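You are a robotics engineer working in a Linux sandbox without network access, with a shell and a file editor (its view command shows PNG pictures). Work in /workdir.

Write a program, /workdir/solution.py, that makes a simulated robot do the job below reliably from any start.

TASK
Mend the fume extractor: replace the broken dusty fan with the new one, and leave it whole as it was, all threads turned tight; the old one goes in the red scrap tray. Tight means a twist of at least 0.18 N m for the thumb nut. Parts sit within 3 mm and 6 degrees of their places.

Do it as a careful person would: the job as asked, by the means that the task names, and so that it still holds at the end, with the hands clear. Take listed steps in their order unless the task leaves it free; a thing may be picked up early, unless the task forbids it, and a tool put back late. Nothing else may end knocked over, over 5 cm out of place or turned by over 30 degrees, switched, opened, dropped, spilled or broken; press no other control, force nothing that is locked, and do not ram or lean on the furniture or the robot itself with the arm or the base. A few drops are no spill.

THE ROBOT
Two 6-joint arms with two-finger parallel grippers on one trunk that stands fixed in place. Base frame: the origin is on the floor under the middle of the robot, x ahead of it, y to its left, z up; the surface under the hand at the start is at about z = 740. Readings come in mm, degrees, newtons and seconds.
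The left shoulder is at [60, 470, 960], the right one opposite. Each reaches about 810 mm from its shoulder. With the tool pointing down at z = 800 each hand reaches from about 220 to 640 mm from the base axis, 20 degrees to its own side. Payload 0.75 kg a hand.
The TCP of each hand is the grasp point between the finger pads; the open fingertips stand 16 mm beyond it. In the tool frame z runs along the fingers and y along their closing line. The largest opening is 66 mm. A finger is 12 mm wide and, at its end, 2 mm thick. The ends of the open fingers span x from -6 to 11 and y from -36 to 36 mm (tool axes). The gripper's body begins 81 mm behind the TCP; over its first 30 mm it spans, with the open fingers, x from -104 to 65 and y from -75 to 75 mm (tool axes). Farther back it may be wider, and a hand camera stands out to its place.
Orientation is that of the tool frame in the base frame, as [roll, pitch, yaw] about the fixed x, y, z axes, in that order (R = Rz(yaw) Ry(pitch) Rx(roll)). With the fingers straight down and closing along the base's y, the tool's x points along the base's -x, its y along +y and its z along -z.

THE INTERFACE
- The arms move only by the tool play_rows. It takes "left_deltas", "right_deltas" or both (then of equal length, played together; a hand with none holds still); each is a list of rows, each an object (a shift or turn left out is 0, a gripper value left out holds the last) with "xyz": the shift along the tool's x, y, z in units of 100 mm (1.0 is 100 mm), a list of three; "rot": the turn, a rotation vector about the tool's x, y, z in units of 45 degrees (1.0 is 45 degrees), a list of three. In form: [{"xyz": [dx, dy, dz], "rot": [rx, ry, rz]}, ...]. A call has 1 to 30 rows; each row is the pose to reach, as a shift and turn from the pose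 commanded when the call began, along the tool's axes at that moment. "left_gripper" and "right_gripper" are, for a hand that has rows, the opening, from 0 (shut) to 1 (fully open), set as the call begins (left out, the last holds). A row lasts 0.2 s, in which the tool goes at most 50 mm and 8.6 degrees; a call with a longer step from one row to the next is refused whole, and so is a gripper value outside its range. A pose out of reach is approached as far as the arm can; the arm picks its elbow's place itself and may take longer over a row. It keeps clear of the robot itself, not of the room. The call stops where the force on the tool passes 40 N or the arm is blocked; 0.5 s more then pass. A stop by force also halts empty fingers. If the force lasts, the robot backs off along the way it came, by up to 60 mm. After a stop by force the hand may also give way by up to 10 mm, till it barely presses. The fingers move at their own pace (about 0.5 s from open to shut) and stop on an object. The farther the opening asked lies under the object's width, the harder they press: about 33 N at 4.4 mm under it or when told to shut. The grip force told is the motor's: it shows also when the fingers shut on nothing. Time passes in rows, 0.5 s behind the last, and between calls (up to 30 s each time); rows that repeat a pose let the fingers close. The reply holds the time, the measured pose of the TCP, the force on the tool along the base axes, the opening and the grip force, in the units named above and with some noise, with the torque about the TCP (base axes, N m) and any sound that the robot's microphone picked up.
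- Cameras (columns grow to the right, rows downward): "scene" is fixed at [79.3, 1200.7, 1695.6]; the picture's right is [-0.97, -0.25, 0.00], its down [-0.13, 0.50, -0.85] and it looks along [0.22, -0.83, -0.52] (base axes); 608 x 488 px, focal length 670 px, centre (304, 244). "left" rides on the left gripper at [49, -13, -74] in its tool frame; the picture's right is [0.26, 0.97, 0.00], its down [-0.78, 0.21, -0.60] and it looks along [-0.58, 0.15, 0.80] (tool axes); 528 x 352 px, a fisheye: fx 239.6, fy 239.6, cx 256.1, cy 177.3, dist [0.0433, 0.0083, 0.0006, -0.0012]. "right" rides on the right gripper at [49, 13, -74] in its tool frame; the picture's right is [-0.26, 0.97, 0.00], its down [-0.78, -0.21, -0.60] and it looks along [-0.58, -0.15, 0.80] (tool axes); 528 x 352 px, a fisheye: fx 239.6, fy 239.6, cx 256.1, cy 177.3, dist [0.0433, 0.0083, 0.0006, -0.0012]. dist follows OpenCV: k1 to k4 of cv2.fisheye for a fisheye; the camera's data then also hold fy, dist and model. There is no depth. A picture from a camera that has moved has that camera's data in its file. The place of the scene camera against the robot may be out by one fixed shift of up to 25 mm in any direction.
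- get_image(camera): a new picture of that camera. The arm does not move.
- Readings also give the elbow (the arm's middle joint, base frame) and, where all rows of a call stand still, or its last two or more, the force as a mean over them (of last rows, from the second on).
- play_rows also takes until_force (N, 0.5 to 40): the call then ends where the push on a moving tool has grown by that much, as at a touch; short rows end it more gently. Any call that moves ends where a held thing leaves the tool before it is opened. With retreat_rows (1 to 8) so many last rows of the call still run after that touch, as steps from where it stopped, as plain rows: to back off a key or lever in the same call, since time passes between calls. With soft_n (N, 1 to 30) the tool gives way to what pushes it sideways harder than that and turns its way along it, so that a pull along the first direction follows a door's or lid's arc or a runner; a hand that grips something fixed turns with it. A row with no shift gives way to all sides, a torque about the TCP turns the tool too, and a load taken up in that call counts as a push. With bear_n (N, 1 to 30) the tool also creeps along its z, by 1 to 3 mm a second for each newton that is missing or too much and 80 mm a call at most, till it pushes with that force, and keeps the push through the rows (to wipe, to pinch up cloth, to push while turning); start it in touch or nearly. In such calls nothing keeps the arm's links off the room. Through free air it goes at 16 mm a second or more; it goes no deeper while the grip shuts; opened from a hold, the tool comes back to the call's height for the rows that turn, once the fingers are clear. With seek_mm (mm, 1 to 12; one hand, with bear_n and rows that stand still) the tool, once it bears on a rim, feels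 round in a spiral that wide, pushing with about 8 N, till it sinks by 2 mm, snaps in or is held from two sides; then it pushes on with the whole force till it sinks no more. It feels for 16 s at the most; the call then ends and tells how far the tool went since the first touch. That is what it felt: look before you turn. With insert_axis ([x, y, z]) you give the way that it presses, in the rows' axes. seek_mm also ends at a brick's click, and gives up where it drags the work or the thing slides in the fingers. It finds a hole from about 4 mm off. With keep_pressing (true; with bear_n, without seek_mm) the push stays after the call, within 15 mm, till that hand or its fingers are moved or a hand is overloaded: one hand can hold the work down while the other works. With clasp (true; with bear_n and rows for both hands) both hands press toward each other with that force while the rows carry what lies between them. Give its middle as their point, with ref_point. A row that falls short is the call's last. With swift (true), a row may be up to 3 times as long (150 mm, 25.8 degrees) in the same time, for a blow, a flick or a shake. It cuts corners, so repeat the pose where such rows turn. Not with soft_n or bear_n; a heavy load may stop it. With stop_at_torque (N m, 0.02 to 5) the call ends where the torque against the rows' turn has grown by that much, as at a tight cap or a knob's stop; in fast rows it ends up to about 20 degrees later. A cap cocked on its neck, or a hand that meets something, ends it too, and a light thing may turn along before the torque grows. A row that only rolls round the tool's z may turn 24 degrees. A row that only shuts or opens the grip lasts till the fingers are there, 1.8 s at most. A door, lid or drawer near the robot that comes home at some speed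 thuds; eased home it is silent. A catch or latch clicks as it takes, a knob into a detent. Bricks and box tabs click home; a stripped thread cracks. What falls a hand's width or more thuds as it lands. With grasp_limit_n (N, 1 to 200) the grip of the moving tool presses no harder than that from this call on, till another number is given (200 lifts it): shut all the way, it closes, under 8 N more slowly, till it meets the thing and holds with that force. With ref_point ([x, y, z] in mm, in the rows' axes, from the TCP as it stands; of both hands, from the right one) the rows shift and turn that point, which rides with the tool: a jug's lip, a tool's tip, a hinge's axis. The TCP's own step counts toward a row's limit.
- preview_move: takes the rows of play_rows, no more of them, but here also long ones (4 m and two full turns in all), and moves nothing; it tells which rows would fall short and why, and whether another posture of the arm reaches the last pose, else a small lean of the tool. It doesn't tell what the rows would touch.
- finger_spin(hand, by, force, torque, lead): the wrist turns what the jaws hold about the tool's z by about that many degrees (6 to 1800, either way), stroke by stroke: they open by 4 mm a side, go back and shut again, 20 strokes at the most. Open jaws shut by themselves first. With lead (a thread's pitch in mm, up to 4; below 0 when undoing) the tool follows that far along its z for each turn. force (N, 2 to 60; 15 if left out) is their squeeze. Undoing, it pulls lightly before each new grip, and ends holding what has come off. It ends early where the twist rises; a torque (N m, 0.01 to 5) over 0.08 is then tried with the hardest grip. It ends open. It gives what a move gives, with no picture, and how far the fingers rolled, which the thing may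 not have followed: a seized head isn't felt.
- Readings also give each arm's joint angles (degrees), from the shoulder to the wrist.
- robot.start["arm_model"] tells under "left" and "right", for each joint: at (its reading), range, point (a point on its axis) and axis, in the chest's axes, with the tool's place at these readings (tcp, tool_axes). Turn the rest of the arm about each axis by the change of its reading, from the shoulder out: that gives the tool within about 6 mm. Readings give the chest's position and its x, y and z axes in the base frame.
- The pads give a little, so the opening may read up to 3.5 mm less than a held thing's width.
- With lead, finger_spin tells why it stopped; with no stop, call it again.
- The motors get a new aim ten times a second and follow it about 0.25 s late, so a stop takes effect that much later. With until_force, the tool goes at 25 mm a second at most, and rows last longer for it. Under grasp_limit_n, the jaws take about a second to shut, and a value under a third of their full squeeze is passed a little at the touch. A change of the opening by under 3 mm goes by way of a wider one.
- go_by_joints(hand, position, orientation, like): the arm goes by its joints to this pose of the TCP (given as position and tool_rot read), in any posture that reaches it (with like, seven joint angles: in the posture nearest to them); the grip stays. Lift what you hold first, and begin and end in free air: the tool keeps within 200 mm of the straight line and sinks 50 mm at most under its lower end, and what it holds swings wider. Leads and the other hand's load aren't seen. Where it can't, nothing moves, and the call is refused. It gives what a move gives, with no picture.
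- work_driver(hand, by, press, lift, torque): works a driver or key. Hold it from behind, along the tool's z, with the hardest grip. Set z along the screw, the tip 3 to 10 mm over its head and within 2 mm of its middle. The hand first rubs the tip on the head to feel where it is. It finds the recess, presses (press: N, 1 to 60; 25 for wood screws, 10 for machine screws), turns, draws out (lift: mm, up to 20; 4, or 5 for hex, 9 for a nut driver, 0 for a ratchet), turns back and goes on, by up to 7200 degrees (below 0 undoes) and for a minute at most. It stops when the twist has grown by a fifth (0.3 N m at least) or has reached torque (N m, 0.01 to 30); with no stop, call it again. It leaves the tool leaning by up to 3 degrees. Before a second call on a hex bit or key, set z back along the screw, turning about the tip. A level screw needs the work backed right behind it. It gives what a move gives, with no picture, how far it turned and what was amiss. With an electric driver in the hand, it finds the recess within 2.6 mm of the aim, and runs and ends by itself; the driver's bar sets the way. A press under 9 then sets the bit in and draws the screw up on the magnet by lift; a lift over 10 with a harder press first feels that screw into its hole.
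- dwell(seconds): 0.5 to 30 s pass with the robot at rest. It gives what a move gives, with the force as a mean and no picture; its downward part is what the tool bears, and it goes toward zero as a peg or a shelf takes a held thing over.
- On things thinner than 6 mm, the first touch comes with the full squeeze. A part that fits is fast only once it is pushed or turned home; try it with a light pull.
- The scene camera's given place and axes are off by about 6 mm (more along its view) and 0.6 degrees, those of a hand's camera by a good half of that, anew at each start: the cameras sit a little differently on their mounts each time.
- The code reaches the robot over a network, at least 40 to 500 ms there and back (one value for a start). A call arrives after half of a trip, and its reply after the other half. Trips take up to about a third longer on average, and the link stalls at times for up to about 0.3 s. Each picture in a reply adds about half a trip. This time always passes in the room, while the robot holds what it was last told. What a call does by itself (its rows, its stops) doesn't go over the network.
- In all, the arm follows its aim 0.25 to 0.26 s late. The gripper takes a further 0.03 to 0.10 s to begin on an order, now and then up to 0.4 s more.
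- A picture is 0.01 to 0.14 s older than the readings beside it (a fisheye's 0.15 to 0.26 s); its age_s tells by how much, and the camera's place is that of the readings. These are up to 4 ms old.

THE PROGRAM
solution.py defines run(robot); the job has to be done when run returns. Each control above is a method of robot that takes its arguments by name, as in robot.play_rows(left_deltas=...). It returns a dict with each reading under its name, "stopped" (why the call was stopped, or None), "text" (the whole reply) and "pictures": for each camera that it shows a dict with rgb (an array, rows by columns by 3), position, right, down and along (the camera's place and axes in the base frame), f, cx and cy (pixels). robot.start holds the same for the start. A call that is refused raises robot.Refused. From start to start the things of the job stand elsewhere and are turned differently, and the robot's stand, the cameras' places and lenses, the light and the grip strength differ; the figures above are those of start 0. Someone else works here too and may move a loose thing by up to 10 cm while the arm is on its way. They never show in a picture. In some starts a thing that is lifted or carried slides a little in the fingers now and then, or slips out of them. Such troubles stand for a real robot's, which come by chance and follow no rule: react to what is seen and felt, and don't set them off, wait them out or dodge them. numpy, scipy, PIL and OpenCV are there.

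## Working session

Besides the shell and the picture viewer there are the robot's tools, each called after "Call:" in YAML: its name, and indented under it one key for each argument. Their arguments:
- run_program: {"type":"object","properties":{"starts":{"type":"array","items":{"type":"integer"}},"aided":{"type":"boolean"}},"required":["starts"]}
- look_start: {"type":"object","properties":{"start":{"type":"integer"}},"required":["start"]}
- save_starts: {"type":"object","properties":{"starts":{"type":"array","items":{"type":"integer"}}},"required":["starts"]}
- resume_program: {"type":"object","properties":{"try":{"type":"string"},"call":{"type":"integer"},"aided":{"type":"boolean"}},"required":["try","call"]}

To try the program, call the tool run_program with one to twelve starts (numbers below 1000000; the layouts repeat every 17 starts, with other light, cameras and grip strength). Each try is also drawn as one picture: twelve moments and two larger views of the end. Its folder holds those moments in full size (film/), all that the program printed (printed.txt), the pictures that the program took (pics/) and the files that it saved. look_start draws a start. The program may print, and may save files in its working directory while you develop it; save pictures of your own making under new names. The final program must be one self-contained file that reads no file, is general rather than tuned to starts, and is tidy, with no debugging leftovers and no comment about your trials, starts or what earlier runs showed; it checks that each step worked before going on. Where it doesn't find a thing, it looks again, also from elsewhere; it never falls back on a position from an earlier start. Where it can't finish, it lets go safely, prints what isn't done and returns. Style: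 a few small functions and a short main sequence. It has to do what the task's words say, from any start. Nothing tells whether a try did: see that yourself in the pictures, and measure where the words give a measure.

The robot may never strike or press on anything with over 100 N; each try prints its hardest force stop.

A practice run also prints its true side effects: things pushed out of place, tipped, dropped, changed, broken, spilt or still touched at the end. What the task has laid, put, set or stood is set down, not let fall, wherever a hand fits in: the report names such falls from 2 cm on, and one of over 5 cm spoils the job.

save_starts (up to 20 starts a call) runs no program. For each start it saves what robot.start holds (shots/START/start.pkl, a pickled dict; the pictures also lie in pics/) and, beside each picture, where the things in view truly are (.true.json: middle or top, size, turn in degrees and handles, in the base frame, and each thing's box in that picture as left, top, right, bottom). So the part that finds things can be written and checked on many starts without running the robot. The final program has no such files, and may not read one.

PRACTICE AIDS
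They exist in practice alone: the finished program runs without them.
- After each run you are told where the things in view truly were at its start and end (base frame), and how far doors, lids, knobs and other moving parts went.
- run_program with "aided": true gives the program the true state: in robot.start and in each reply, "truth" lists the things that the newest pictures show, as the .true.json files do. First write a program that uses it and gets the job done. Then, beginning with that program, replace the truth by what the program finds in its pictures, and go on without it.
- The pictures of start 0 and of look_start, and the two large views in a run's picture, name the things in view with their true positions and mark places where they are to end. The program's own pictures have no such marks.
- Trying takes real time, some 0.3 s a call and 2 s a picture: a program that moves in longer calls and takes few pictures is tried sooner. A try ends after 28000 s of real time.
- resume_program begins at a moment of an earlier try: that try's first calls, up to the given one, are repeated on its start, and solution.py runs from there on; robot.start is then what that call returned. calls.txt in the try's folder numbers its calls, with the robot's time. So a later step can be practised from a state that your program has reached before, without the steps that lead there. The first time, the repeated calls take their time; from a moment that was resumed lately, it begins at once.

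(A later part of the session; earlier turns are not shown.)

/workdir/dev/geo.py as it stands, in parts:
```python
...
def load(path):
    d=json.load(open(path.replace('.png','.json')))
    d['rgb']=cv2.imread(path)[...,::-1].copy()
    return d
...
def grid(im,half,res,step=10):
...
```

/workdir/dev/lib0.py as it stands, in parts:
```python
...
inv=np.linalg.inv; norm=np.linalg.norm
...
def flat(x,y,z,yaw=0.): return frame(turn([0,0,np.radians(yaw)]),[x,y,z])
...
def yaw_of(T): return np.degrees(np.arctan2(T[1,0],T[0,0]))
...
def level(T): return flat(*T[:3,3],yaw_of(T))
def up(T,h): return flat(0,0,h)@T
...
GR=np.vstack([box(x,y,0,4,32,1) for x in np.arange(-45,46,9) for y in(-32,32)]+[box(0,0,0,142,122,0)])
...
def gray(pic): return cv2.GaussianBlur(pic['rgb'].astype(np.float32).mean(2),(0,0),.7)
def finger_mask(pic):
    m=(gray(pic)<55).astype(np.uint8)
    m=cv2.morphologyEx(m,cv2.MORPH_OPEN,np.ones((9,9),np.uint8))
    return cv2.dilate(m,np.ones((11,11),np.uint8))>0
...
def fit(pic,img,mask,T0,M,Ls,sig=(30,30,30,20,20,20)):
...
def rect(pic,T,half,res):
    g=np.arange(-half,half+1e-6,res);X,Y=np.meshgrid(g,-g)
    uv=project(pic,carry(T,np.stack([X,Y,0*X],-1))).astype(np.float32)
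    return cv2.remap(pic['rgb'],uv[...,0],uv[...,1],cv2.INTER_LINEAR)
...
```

View /workdir/pics/a.png

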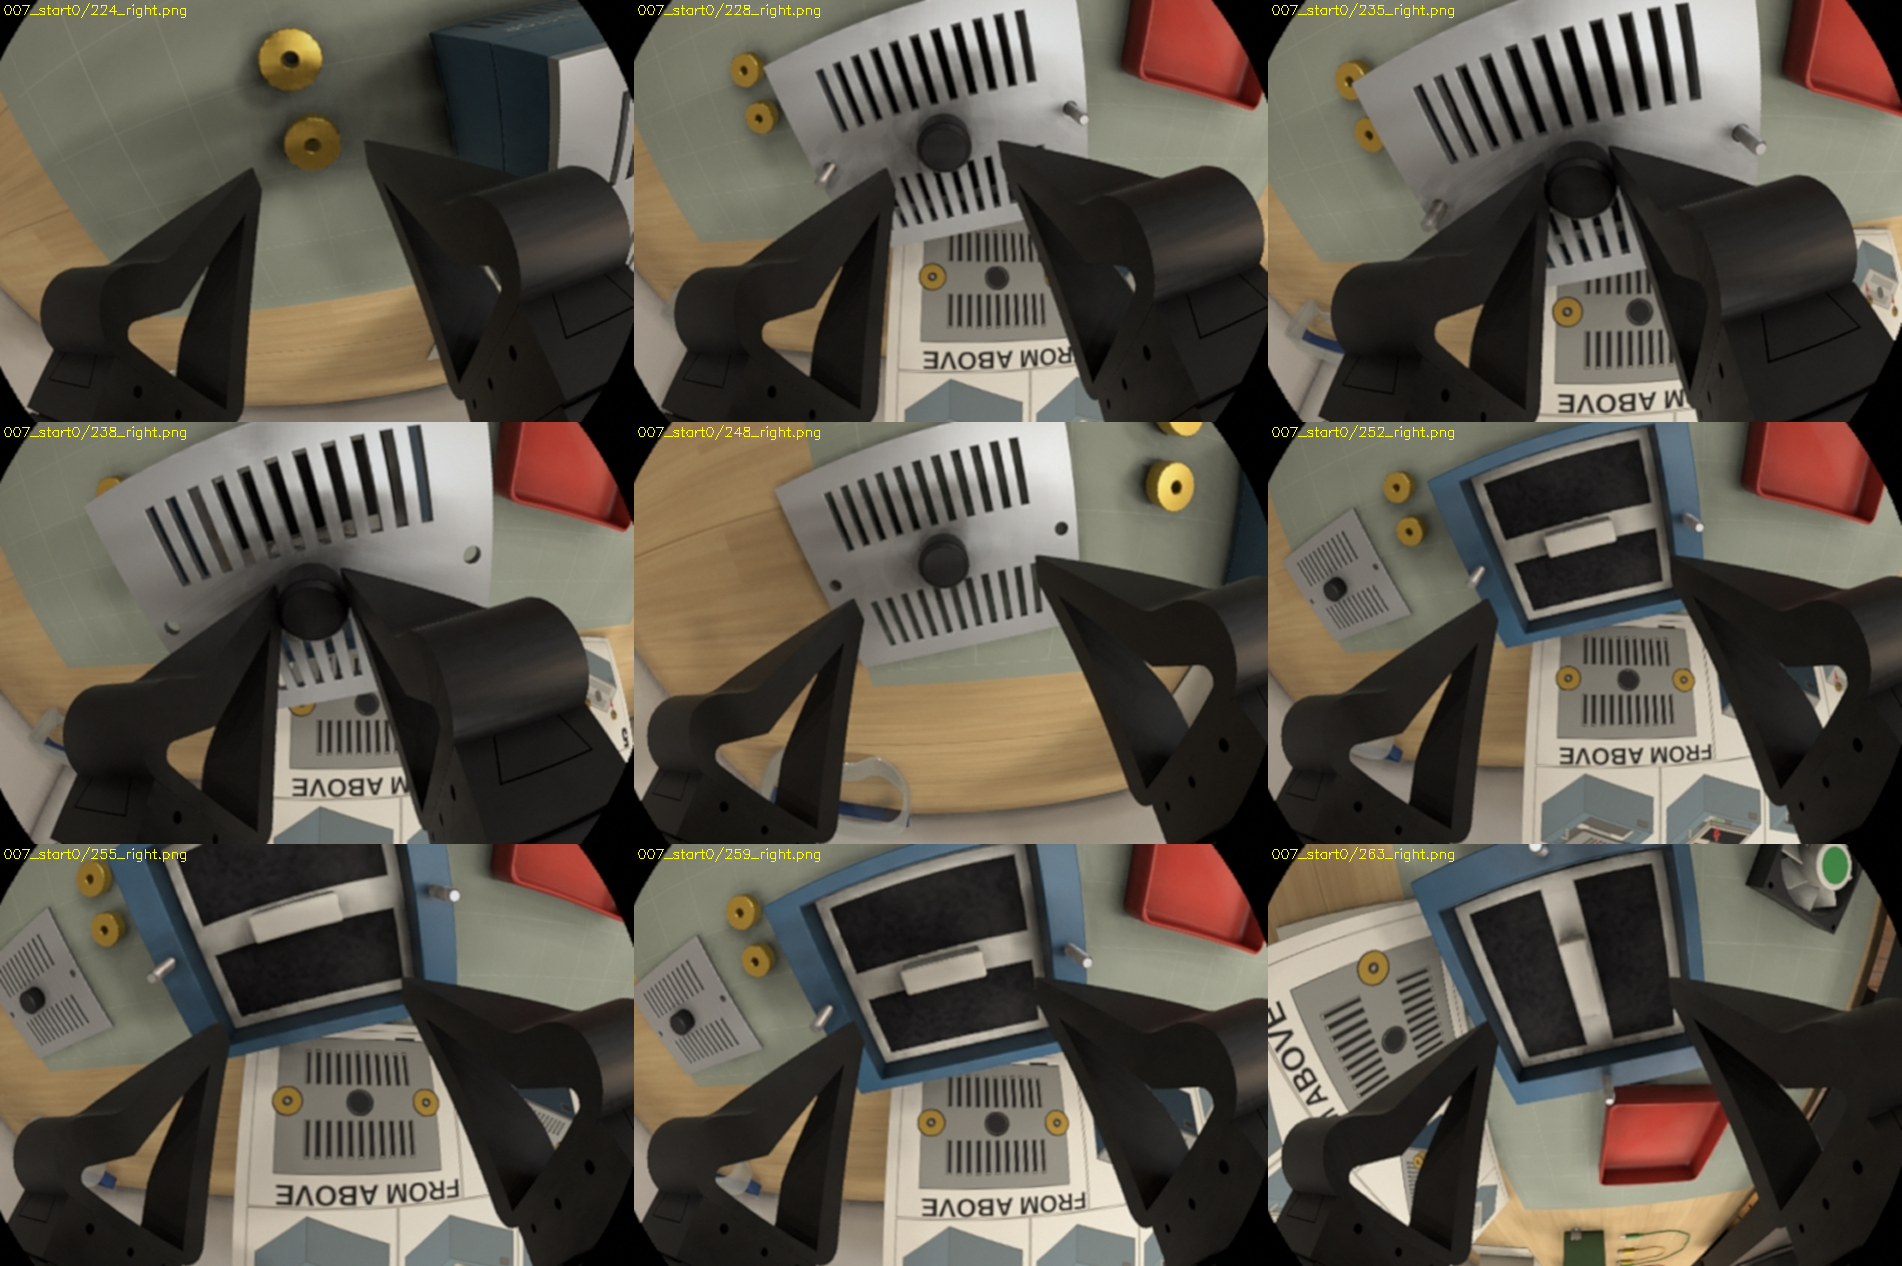

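```bash
cd /workdir/dev; cat > m9.py <<'E'
from lib0 import *
import geo
L=pickle.load(open('../runs/007_start0/log.pkl','rb'))
print([(i,l['tag']) for i,l in enumerate(L)][-14:])
l=L[-8];W=flat(452.1,-166,822,-80.7)
T,q=fit(l['pic'],gray(l['pic']),finger_mask(l['pic']),inv(l['pic']['T'])@W,GR,(6,4,3,2));W=l['pic']['T']@T;print(q,W[:3,3],yaw_of(W));W=level(W)
l=L[-2];g=lambda im:(255*(im/255.)**.7).astype(np.uint8)
ims=[geo.grid(g(rect(l['pic'],inv(l['pic']['T'])@up(W,z),80,.2)),80,.2) for l in (L[-2],L[-1]) for z in(-4,-19)]
cv2.imwrite('../pics/a.png',np.vstack([np.hstack(ims[:2]),np.hstack(ims[2:])])[...,::-1])
print([ (inv(W)@l['pic']['T'])[:3,3] for l in L[-2:]])
E
python3 m9.py
```

```text
[(15, 'track'), (16, 'track'), (17, 'track'), (18, 'nut held'), (19, 'nut held'), (20, 'nut on mat'), (21, 'track'), (22, 'knob'), (23, 'grille held'), (24, 'grille on mat'), (25, 'filter'), (26, 'filter'), (27, 'filter'), (28, 'filter')]
0.7897574123989218 [ 451.21 -166.13  820.78] -80.24397090940519
[array([-12.52, -47.33, 125.12]), array([ 49.42, -11.24, 125.58])]
```

View /workdir/pics/a.png

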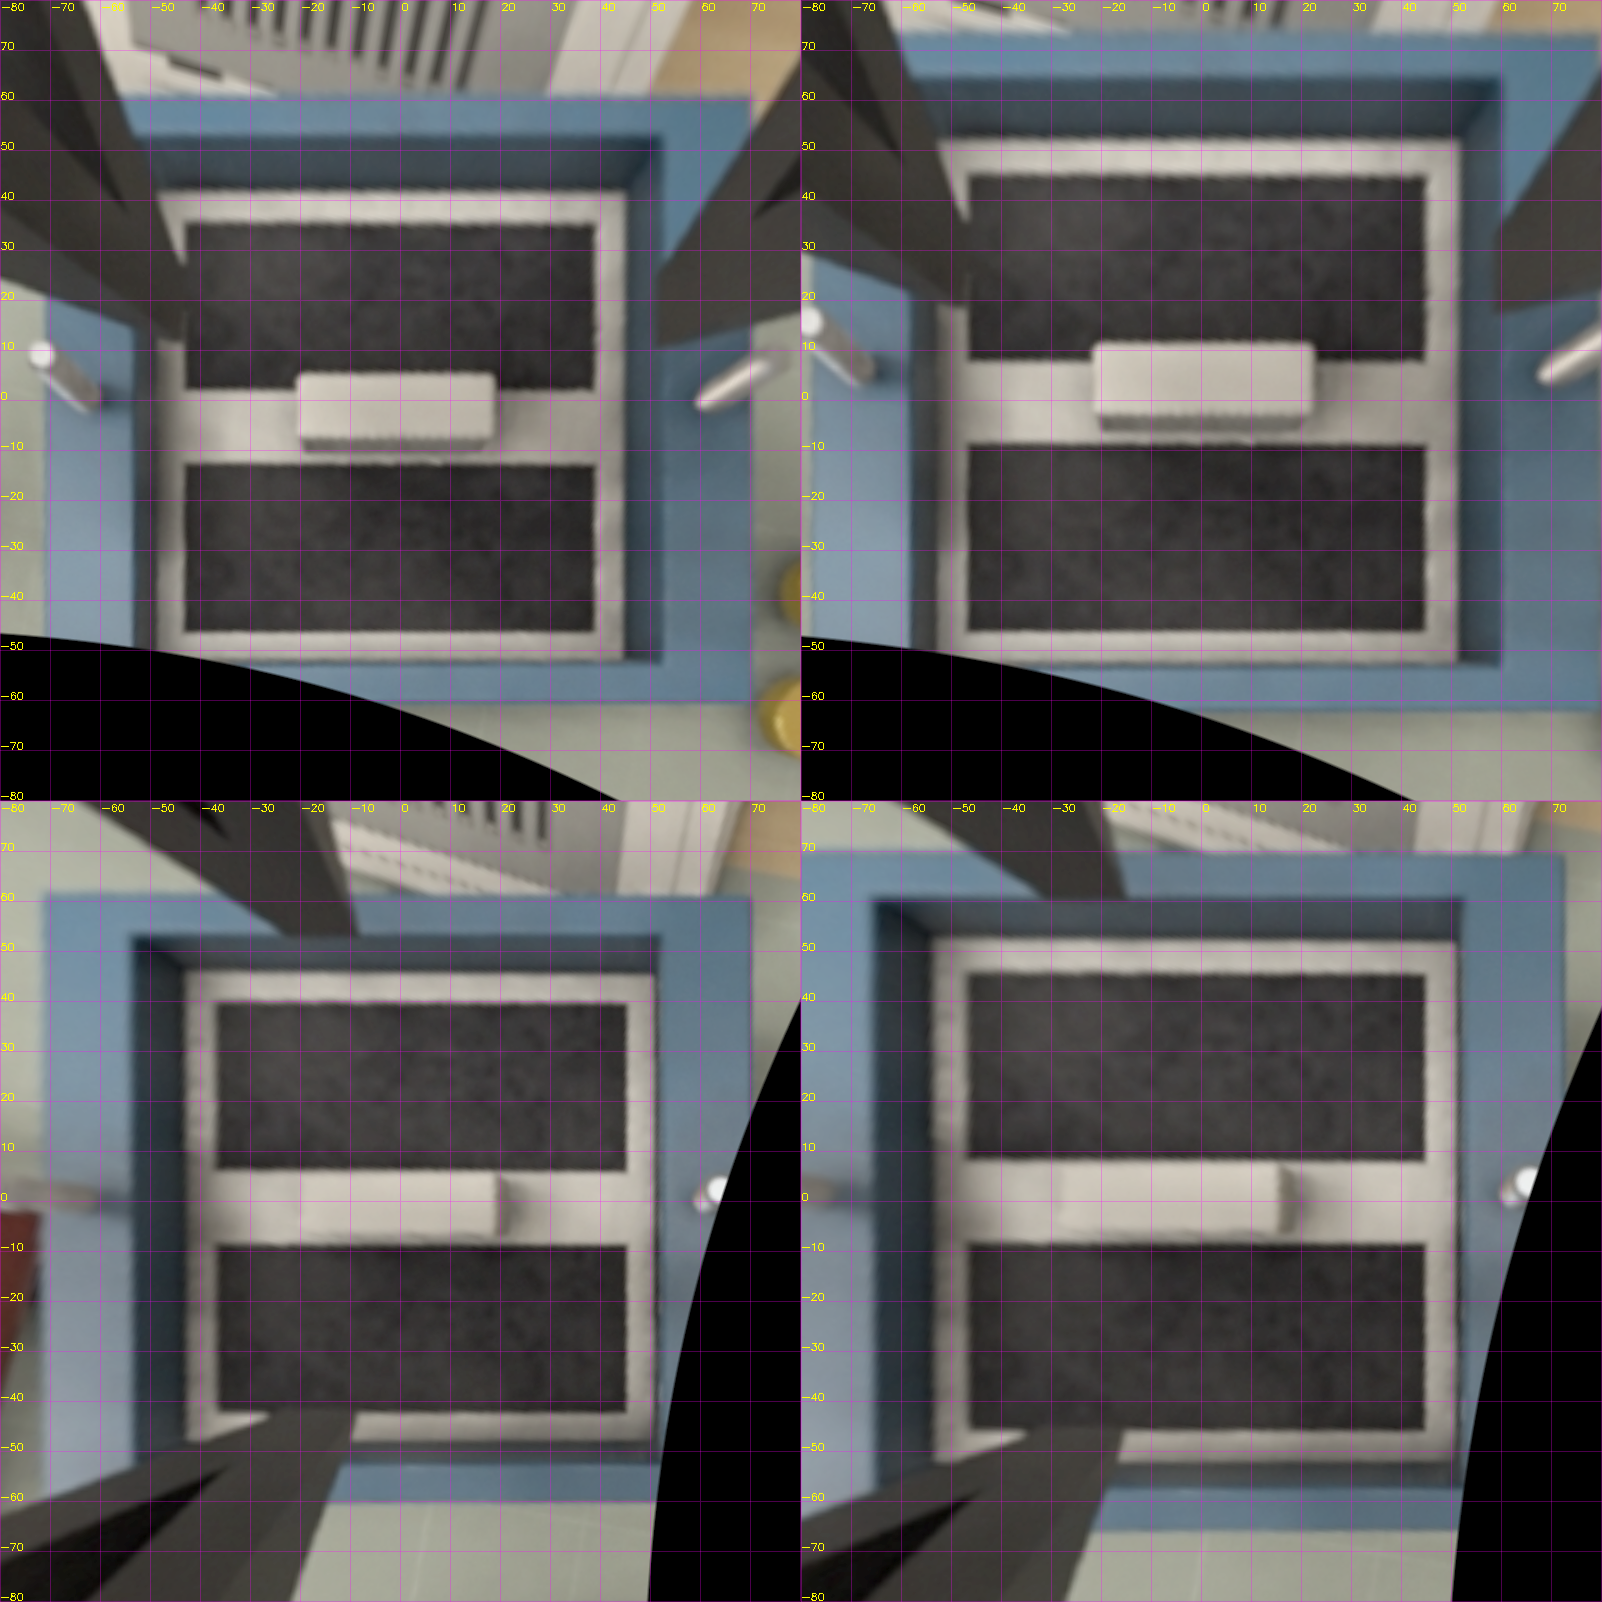

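```bash
cd /workdir; ls; ls dev runs; cat dev/lib0.py
```

```text
dev
mont.py
pics
runs
shots
show.py
solution.py
start0
tile.py
dev:
fing.pkl
fits.pkl
geo.py
lib0.py
m1.py
m2.py
m3.py
m4.py
m5.py
m6.py
m7.py
m8.py
m9.py
main1.py
main2.py

runs:
002_start0
003_start0
003_start1
003_start5
004_start0
005_start1
006_start0
007_start0
import numpy as np, cv2, pickle
from scipy.ndimage import map_coordinates
from scipy.optimize import least_squares
from scipy.spatial.transform import Rotation as Rot
inv=np.linalg.inv; norm=np.linalg.norm
np.set_printoptions(precision=2,suppress=True,linewidth=200)
def frame(R,p):
    T=np.eye(4);T[:3,:3]=R;T[:3,3]=p;return T
def turn(v): return cv2.Rodrigues(np.asarray(v,float))[0]
def rotvec(R): return Rot.from_matrix(R).as_rotvec()
def flat(x,y,z,yaw=0.): return frame(turn([0,0,np.radians(yaw)]),[x,y,z])
def twist(v): return frame(turn(v[3:6]),v[:3])
def carry(T,P): return np.asarray(P,float)@T[:3,:3].T+T[:3,3]
def yaw_of(T): return np.degrees(np.arctan2(T[1,0],T[0,0]))
def tilt_of(T): return np.degrees(np.arccos(min(1,abs(T[2,2]))))
def level(T): return flat(*T[:3,3],yaw_of(T))
def up(T,h): return flat(0,0,h)@T
DOWN=np.diag([-1.,1,-1,1])
def camT(pic): return frame(Rot.from_matrix(np.array([pic['right'],pic['down'],pic['along']],float).T).as_matrix(),pic['position'])
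def project(pic,P):
    if 'dist' in pic:
        r=np.hypot(P[...,0],P[...,1])+1e-9; t=np.arctan2(r,P[...,2]);k=pic['dist'];t2=t*t
        s=t*(1+t2*(k[0]+t2*(k[1]+t2*(k[2]+t2*k[3]))))/r
    else: s=1/P[...,2]
    return np.stack([pic['cx']+pic['f']*s*P[...,0],pic['cy']+pic.get('fy',pic['f'])*s*P[...,1]],-1)
def line(a,b,out,sign,n):
    a,b=np.array(a,float),np.array(b,float);t=np.linspace(0,1,n)[:,None];d=(b-a)/norm(b-a)
    return np.c_[a+t*(b-a),np.tile(out,(n,1)),np.tile(d,(n,1)),np.full(n,sign)]
def box(x,y,z,w,h,sign,step=4.,trim=2.):
    o=[]
    for s in(1,-1):
        o+=[line((x-w/2+trim,y+s*h/2,z),(x+w/2-trim,y+s*h/2,z),(0,s,0),sign,max(1,int(w/step))) if w>2*trim else np.r_[x,y+s*h/2,z,0,s,0,1,0,0,sign][None],
            line((x+s*w/2,y-h/2+trim,z),(x+s*w/2,y+h/2-trim,z),(s,0,0),sign,max(1,int(h/step)))]
    return np.vstack(o)
def ring(x,y,z,r,sign,n=24):
    a=np.arange(n)*2*np.pi/n;c,s=np.cos(a),np.sin(a);o=0*a
    return np.c_[x+r*c,y+r*s,z+o,c,s,o,-s,c,o,o+sign]
GR=np.vstack([box(x,y,0,4,32,1) for x in np.arange(-45,46,9) for y in(-32,32)]+[box(0,0,0,142,122,0)])
def fingers(w):
    o=[]
    for s in(1,-1):
        Y=lambda y:s*(w/2+y)
        o+=[line((-3.5,Y(.58),10),(-20.1,Y(5.22),-35),(0,-s,0),1,20),line((-2.4,Y(.1),15.9),(3.6,Y(-.1),16.1),(0,-s,0.),1,6),line((9.0,Y(3.61),13),(13.25,Y(12.63),-8),(1,0,0),1,16)]
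    return np.vstack(o)
def gray(pic): return cv2.GaussianBlur(pic['rgb'].astype(np.float32).mean(2),(0,0),.7)
def finger_mask(pic):
    m=(gray(pic)<55).astype(np.uint8)
    m=cv2.morphologyEx(m,cv2.MORPH_OPEN,np.ones((9,9),np.uint8))
    return cv2.dilate(m,np.ones((11,11),np.uint8))>0
def edges(pic,img,T,M,L,mask):
    P=carry(T,M[:,:3]);uv=project(pic,P)
    t=project(pic,P+.1*M[:,6:9]@T[:3,:3].T)-uv;o=project(pic,P+.1*M[:,3:6]@T[:3,:3].T)-uv
    n=np.c_[t[:,1],-t[:,0]];n/=norm(n,axis=1,keepdims=True);n*=np.sign((n*o).sum(1))[:,None]
    s=np.arange(-L-1,L+1.01,.5)
    q=uv[:,None]+s[None,:,None]*n[:,None]
    prof=map_coordinates(img,[q[...,1],q[...,0]],order=1,mode='nearest')
    g=prof[:,2:]-prof[:,:-2];s=s[1:-1]
    g=np.where(M[:,9:10]==0,np.abs(g),g*M[:,9:10])
    k=np.argmax(g[:,1:-1]*np.exp(-.5*(s[1:-1]/(1.2*L))**2),1)+1;i=np.arange(len(k))
    a,b,c=g[i,k-1],g[i,k],g[i,k+1]
    off=s[k]+.5*np.clip(.5*(a-c)/np.minimum(a-2*b+c,-1e-6),-1,1)
    h,w=img.shape
    ok=(uv[:,0]>3)&(uv[:,0]<w-4)&(uv[:,1]>3)&(uv[:,1]<h-4)
    ok&=~mask[np.clip(uv[:,1],0,h-1).astype(int),np.clip(uv[:,0],0,w-1).astype(int)]
    good=ok&(b>4)&(b>=a)&(b>=c)
    return uv+off[:,None]*n,n,good,ok
def fit(pic,img,mask,T0,M,Ls,sig=(30,30,30,20,20,20)):
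    v=np.zeros(7);pr=np.r_[1/np.array(sig[:3]),1/np.radians(sig[3:]),2]**2*.25
    for L in Ls:
        e,n,g,ok=edges(pic,img,T0@twist(v),M,L,mask)
        if g.sum()<12:return T0,0
        f=lambda v:((project(pic,carry(T0@twist(v),M[g,:3]))-e[g])*n[g]).sum(1)+v[6]*M[g,9]
        for it in range(3):
            r=f(v);J=np.array([(f(v+d*1e-4)-r)/1e-4 for d in np.eye(7)]).T
            w=1/(1+(r/(.2*L))**2)
            v=v-np.linalg.solve(J.T@(J*w[:,None])+np.diag(pr),J.T@(w*r)+pr*v)
    return T0@twist(v),(np.abs(f(v))<.7).sum()/ok.sum()
def rect(pic,T,half,res):
    g=np.arange(-half,half+1e-6,res);X,Y=np.meshgrid(g,-g)
    uv=project(pic,carry(T,np.stack([X,Y,0*X],-1))).astype(np.float32)
    return cv2.remap(pic['rgb'],uv[...,0],uv[...,1],cv2.INTER_LINEAR)
def coarse(pic,T):
    g=np.arange(-60,60.1,1);X,Y=np.meshgrid(g,-g)
    t=(~((np.abs(X)<48)&(np.abs((X+4.5)%9-4.5)<2)&(np.abs(np.abs(Y)-32)<16))&(np.hypot(X,Y)>12)).astype(np.float32)
    s=cv2.matchTemplate(rect(pic,T,90,1).astype(np.float32).mean(2),t,cv2.TM_CCOEFF_NORMED);out=[]
    for k in range(6):
        y,x=np.unravel_index(s.argmax(),s.shape);out.append(T@flat(x-30,30-y,0,0));s[max(0,y-5):y+6,max(0,x-5):x+6]=-1
    return out
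USED=[0,1,3,4,5,6]
LOG=[];TXT=[]
def say(*a): TXT.append(' '.join(str(x) for x in a))
def save():
    pickle.dump(LOG,open('log.pkl','wb'));open('log.txt','w').write('\n'.join(TXT)+'\n')
class Arm:
    def __init__(s,robot,hand,state=None):
        s.robot,s.hand=robot,hand
        if state: s.__dict__.update(state); s.read(robot.start); return
        st=robot.start;m=st['arm_model'][hand];c=np.array(st['chest position'])
        s.at=np.array(m['at'])[USED];s.pt=np.array(m['point'])[USED]+c;s.ax=np.array(m['axis'])[USED]
        s.ax/=norm(s.ax,axis=1,keepdims=True)
        s.T0=frame(Rot.from_matrix(np.array(m['tool_axes']).T).as_matrix(),np.array(m['tcp'])+c)
        s.dq=np.zeros(6);s.read(st);s.cmd=s.q.copy()
        s.lag=np.array([[-.15,-2.4,-.7,-.1,-.25,-.15],[.15,-.3,.1,.1,.25,.15]])
        pic=st['pictures'][hand];X=inv(camT(pic))@s.reading
        img=gray(pic);mask=np.zeros(img.shape,bool);M=fingers(s.width)
        b=max((fit(pic,img,mask,X@flat(x,y,z),M,(6,4,2,2),(4,4,4,.1,.1,.1)) for x in(-5,0,5) for y in(-4,0,4) for z in(-4,0,4)),key=lambda a:a[1])
        s.cam=inv(b[0]);say(hand,'mount',(inv(X)@b[0])[:3,3],b[1])
    def state(s): return {k:(v.tolist() if isinstance(v,np.ndarray) else v) for k,v in s.__dict__.items() if k in('at','pt','ax','T0','dq','cmd','lag','cam')}
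    def read(s,r):
        h=s.hand;s.last=r
        s.reading=frame(Rot.from_euler('xyz',r[h+'_tool_rot'],degrees=True).as_matrix(),r[h+'_position'])
        s.q=s.ik(s.reading,np.array(r[h+'_joint angles'])[USED]);s.width=r[h+'_gripper_width'];s.force=np.array(r.get(h+'_mean force',r[h+'_force']))
        return r
    def fk(s,q):
        T=np.eye(4);A=[];P=[]
        for p,a,d in zip(s.pt,s.ax,np.radians(q-s.at)):
            A.append(T[:3,:3]@a);P.append(carry(T,p));R=turn(a*d);T=T@frame(R,p-R@p)
        T=T@s.T0;A=np.array(A)
        return T,np.radians(np.c_[np.cross(A,T[:3,3]-np.array(P)),A].T)
    def ik(s,T,q):
        q=np.array(q,float)
        for _ in range(40):
            F,J=s.fk(q);e=np.r_[T[:3,3]-F[:3,3],rotvec(T[:3,:3]@F[:3,:3].T)]
            d=np.linalg.solve(J,e);q+=d*min(1,15/(np.abs(d).max()+1e-9))
            if np.abs(d).max()<1e-3:break
        return q
    @property
    def pose(s): return s.fk(s.q+s.dq)[0]
    def joints(s,T,q=None): return s.ik(T,(s.q if q is None else q)+s.dq)-s.dq
    def jump(s,T):
        q=s.joints(T);F=s.fk(q+s.lag.mean(0))[0]
        s.read(s.robot.go_by_joints(hand=s.hand,position=F[:3,3].tolist(),orientation=Rot.from_matrix(F[:3,:3]).as_euler('xyz',degrees=True).tolist(),like=np.insert(q,2,0).tolist()))
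        s.cmd=q+s.lag.mean(0)
    def rows(s,Q,grip=None,**kw):
        C=inv(s.fk(s.cmd)[0]);D=[C@s.fk(q)[0] for q in Q]
        kw[s.hand+'_deltas']=[{'xyz':(d[:3,3]/100).tolist(),'rot':(rotvec(d[:3,:3])*4/np.pi).tolist()} for d in D]
        if grip is not None: kw[s.hand+'_gripper']=grip/66
        r=s.read(s.robot.play_rows(**kw));s.cmd=Q[-1]
        return r
    def move(s,T,step=25.,hold=1,**kw):
        A=s.pose;w=rotvec(T[:3,:3]@A[:3,:3].T);d=T[:3,3]-A[:3,3]
        n=int(min(28-hold,max(1,np.ceil(norm(d)/step),np.ceil(np.degrees(norm(w))/6))))
        q0=q=s.q;lag=s.cmd-s.q;Q=[];side=np.zeros(6);moved=np.zeros(6)
        for t in np.arange(1,n+1)/n:
            p=s.joints(frame(turn(w*t)@A[:3,:3],A[:3,3]+d*t),q)
            sg=np.sign(p-q)*(np.abs(p-q)>.02);moved=np.where(sg*side<0,0,moved)+np.abs(p-q);side=np.where(sg!=0,sg,side)
            lag=np.where(sg>0,s.lag[1],np.where(sg<0,s.lag[0],lag));q=p;Q.append(q+lag)
        r=s.rows(Q+[Q[-1]]*hold,**kw)
        if not r['stopped']:
            got=s.cmd-s.q
            for j in range(6):
                if side[j]:
                    k=int(side[j]>0)
                    if abs(s.q[j]-q0[j])>.15 or moved[j]>1 or (got[j]-s.lag[k,j])*side[j]>0: s.lag[k,j]+=.6*(got[j]-s.lag[k,j])
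        return r
    def error(s,T):
        A=s.pose;return np.r_[A[:3,3]-T[:3,3],np.degrees(rotvec(A[:3,:3]@T[:3,:3].T))]
    def go(s,T,tol=.7,n=6,**kw):
        for i in range(n):
            r=s.move(T,**kw);e=s.error(T);
            if r['stopped'] or norm(e[:2])<tol and abs(e[2])<1.5*tol and norm(e[3:])<tol:break
        say('  go',i,e,r['stopped'] or '')
        return r
    def roll(s,deg,rate=23.,**kw):
        n=int(np.ceil(abs(deg)/rate));A=[deg*(i+1)/n for i in range(n)];c=s.cmd.copy()
        kw[s.hand+'_deltas']=[{'rot':[0,0,a/45]} for a in A]
        r=s.read(s.robot.play_rows(**kw));sg=np.sign(s.ax[5]@s.T0[:3,2]);s.cmd[5]+=sg*deg
        return r
    def grip(s,w,**kw): return s.rows([s.cmd]*4,grip=w,**kw)
    def look(s,tag=''):
        s.read(s.robot.dwell(seconds=.5));r=s.robot.get_image(camera=s.hand);pic=r['pictures'][s.hand];pic['T']=s.pose@s.cam
        LOG.append(dict(tag=tag,pic=pic,q=s.q,pose=s.pose,cam=s.cam,width=s.width,truth=r.get('truth'),hand=s.hand));return pic
    def tell(s,tag):
        r=s.last;h=s.hand
        say(tag,'t',r['time_s'],'p',s.pose[:3,3],'yaw %.0f tilt %.1f'%(yaw_of(s.pose@DOWN),tilt_of(s.pose)),'F',s.force,'M',r[h+'_wrist_torque'],'w',s.width,r[h+'_gripper_force'],'STOP',r['stopped'],
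            [l for l in r['text'].split('\n') if not l.startswith(('left_','right_','chest','time_s','right joints','left joints'))])
def see_grille(arm,W):
    pic=arm.look('grille');img=gray(pic);mask=finger_mask(pic)
    T,q=max((fit(pic,img,mask,T,GR,(5,4,3,2,2)) for T in coarse(pic,inv(pic['T'])@W)),key=lambda a:a[1])
    return T,q
def calibrate(arm,W):
    D=[]
    for x,y,z,yaw in((0,0,110,0),(-30,-40,70,-30),(30,30,70,30),(10,-10,60,70)):
        arm.jump(flat(W[0,3]+x,W[1,3]+y,W[2,3]+z,yaw)@DOWN);T,q=see_grille(arm,W);D.append((arm.q,arm.cam@T))
        def f(v):
            o=[v[:6]*.1,(v[8:9]-821)*.1]
            for q,T in D:
                E=inv(flat(*v[6:]))@arm.fk(q+v[:6])[0]@T;o+=[E[:3,3]*3,np.degrees(rotvec(E[:3,:3]))*6]
            for q,T in D[:1]: o.append((arm.fk(q+v[:6])[0]-arm.fk(q)[0])[:3,3]*.2)
            return np.concatenate(o)
        z=least_squares(f,np.r_[arm.dq,W[:3,3],yaw_of(W)],max_nfev=10);arm.dq=z.x[:6];W=flat(*z.x[6:]);say('cal',q,z.x,z.cost)
    return W
def truth(r,name): return [t for t in r['truth'] if t['name']==name]
def show_truth(r,*names):
    for t in r.get('truth',[]):
        if any(n in t['name'] for n in names): say('   T',t['name'],t.get('centre'),t['size'],t['yaw'],t.get('tilt'),t.get('foot_top_z'))
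def run(robot):
    try: main(robot)
    finally: save()

def track(arm,W,M=GR,tag='track',sig=(3,3,2,.5,.5,3)):
    pic=arm.look(tag);T,q=fit(pic,gray(pic),finger_mask(pic),inv(pic['T'])@W,M,(6,4,3,2),sig)
    W2=pic['T']@T;say('  track',tag,q.round(2) if q else 0,W2[:3,3],'%.1f %.1f'%(yaw_of(W2),tilt_of(W2)));return W2
```

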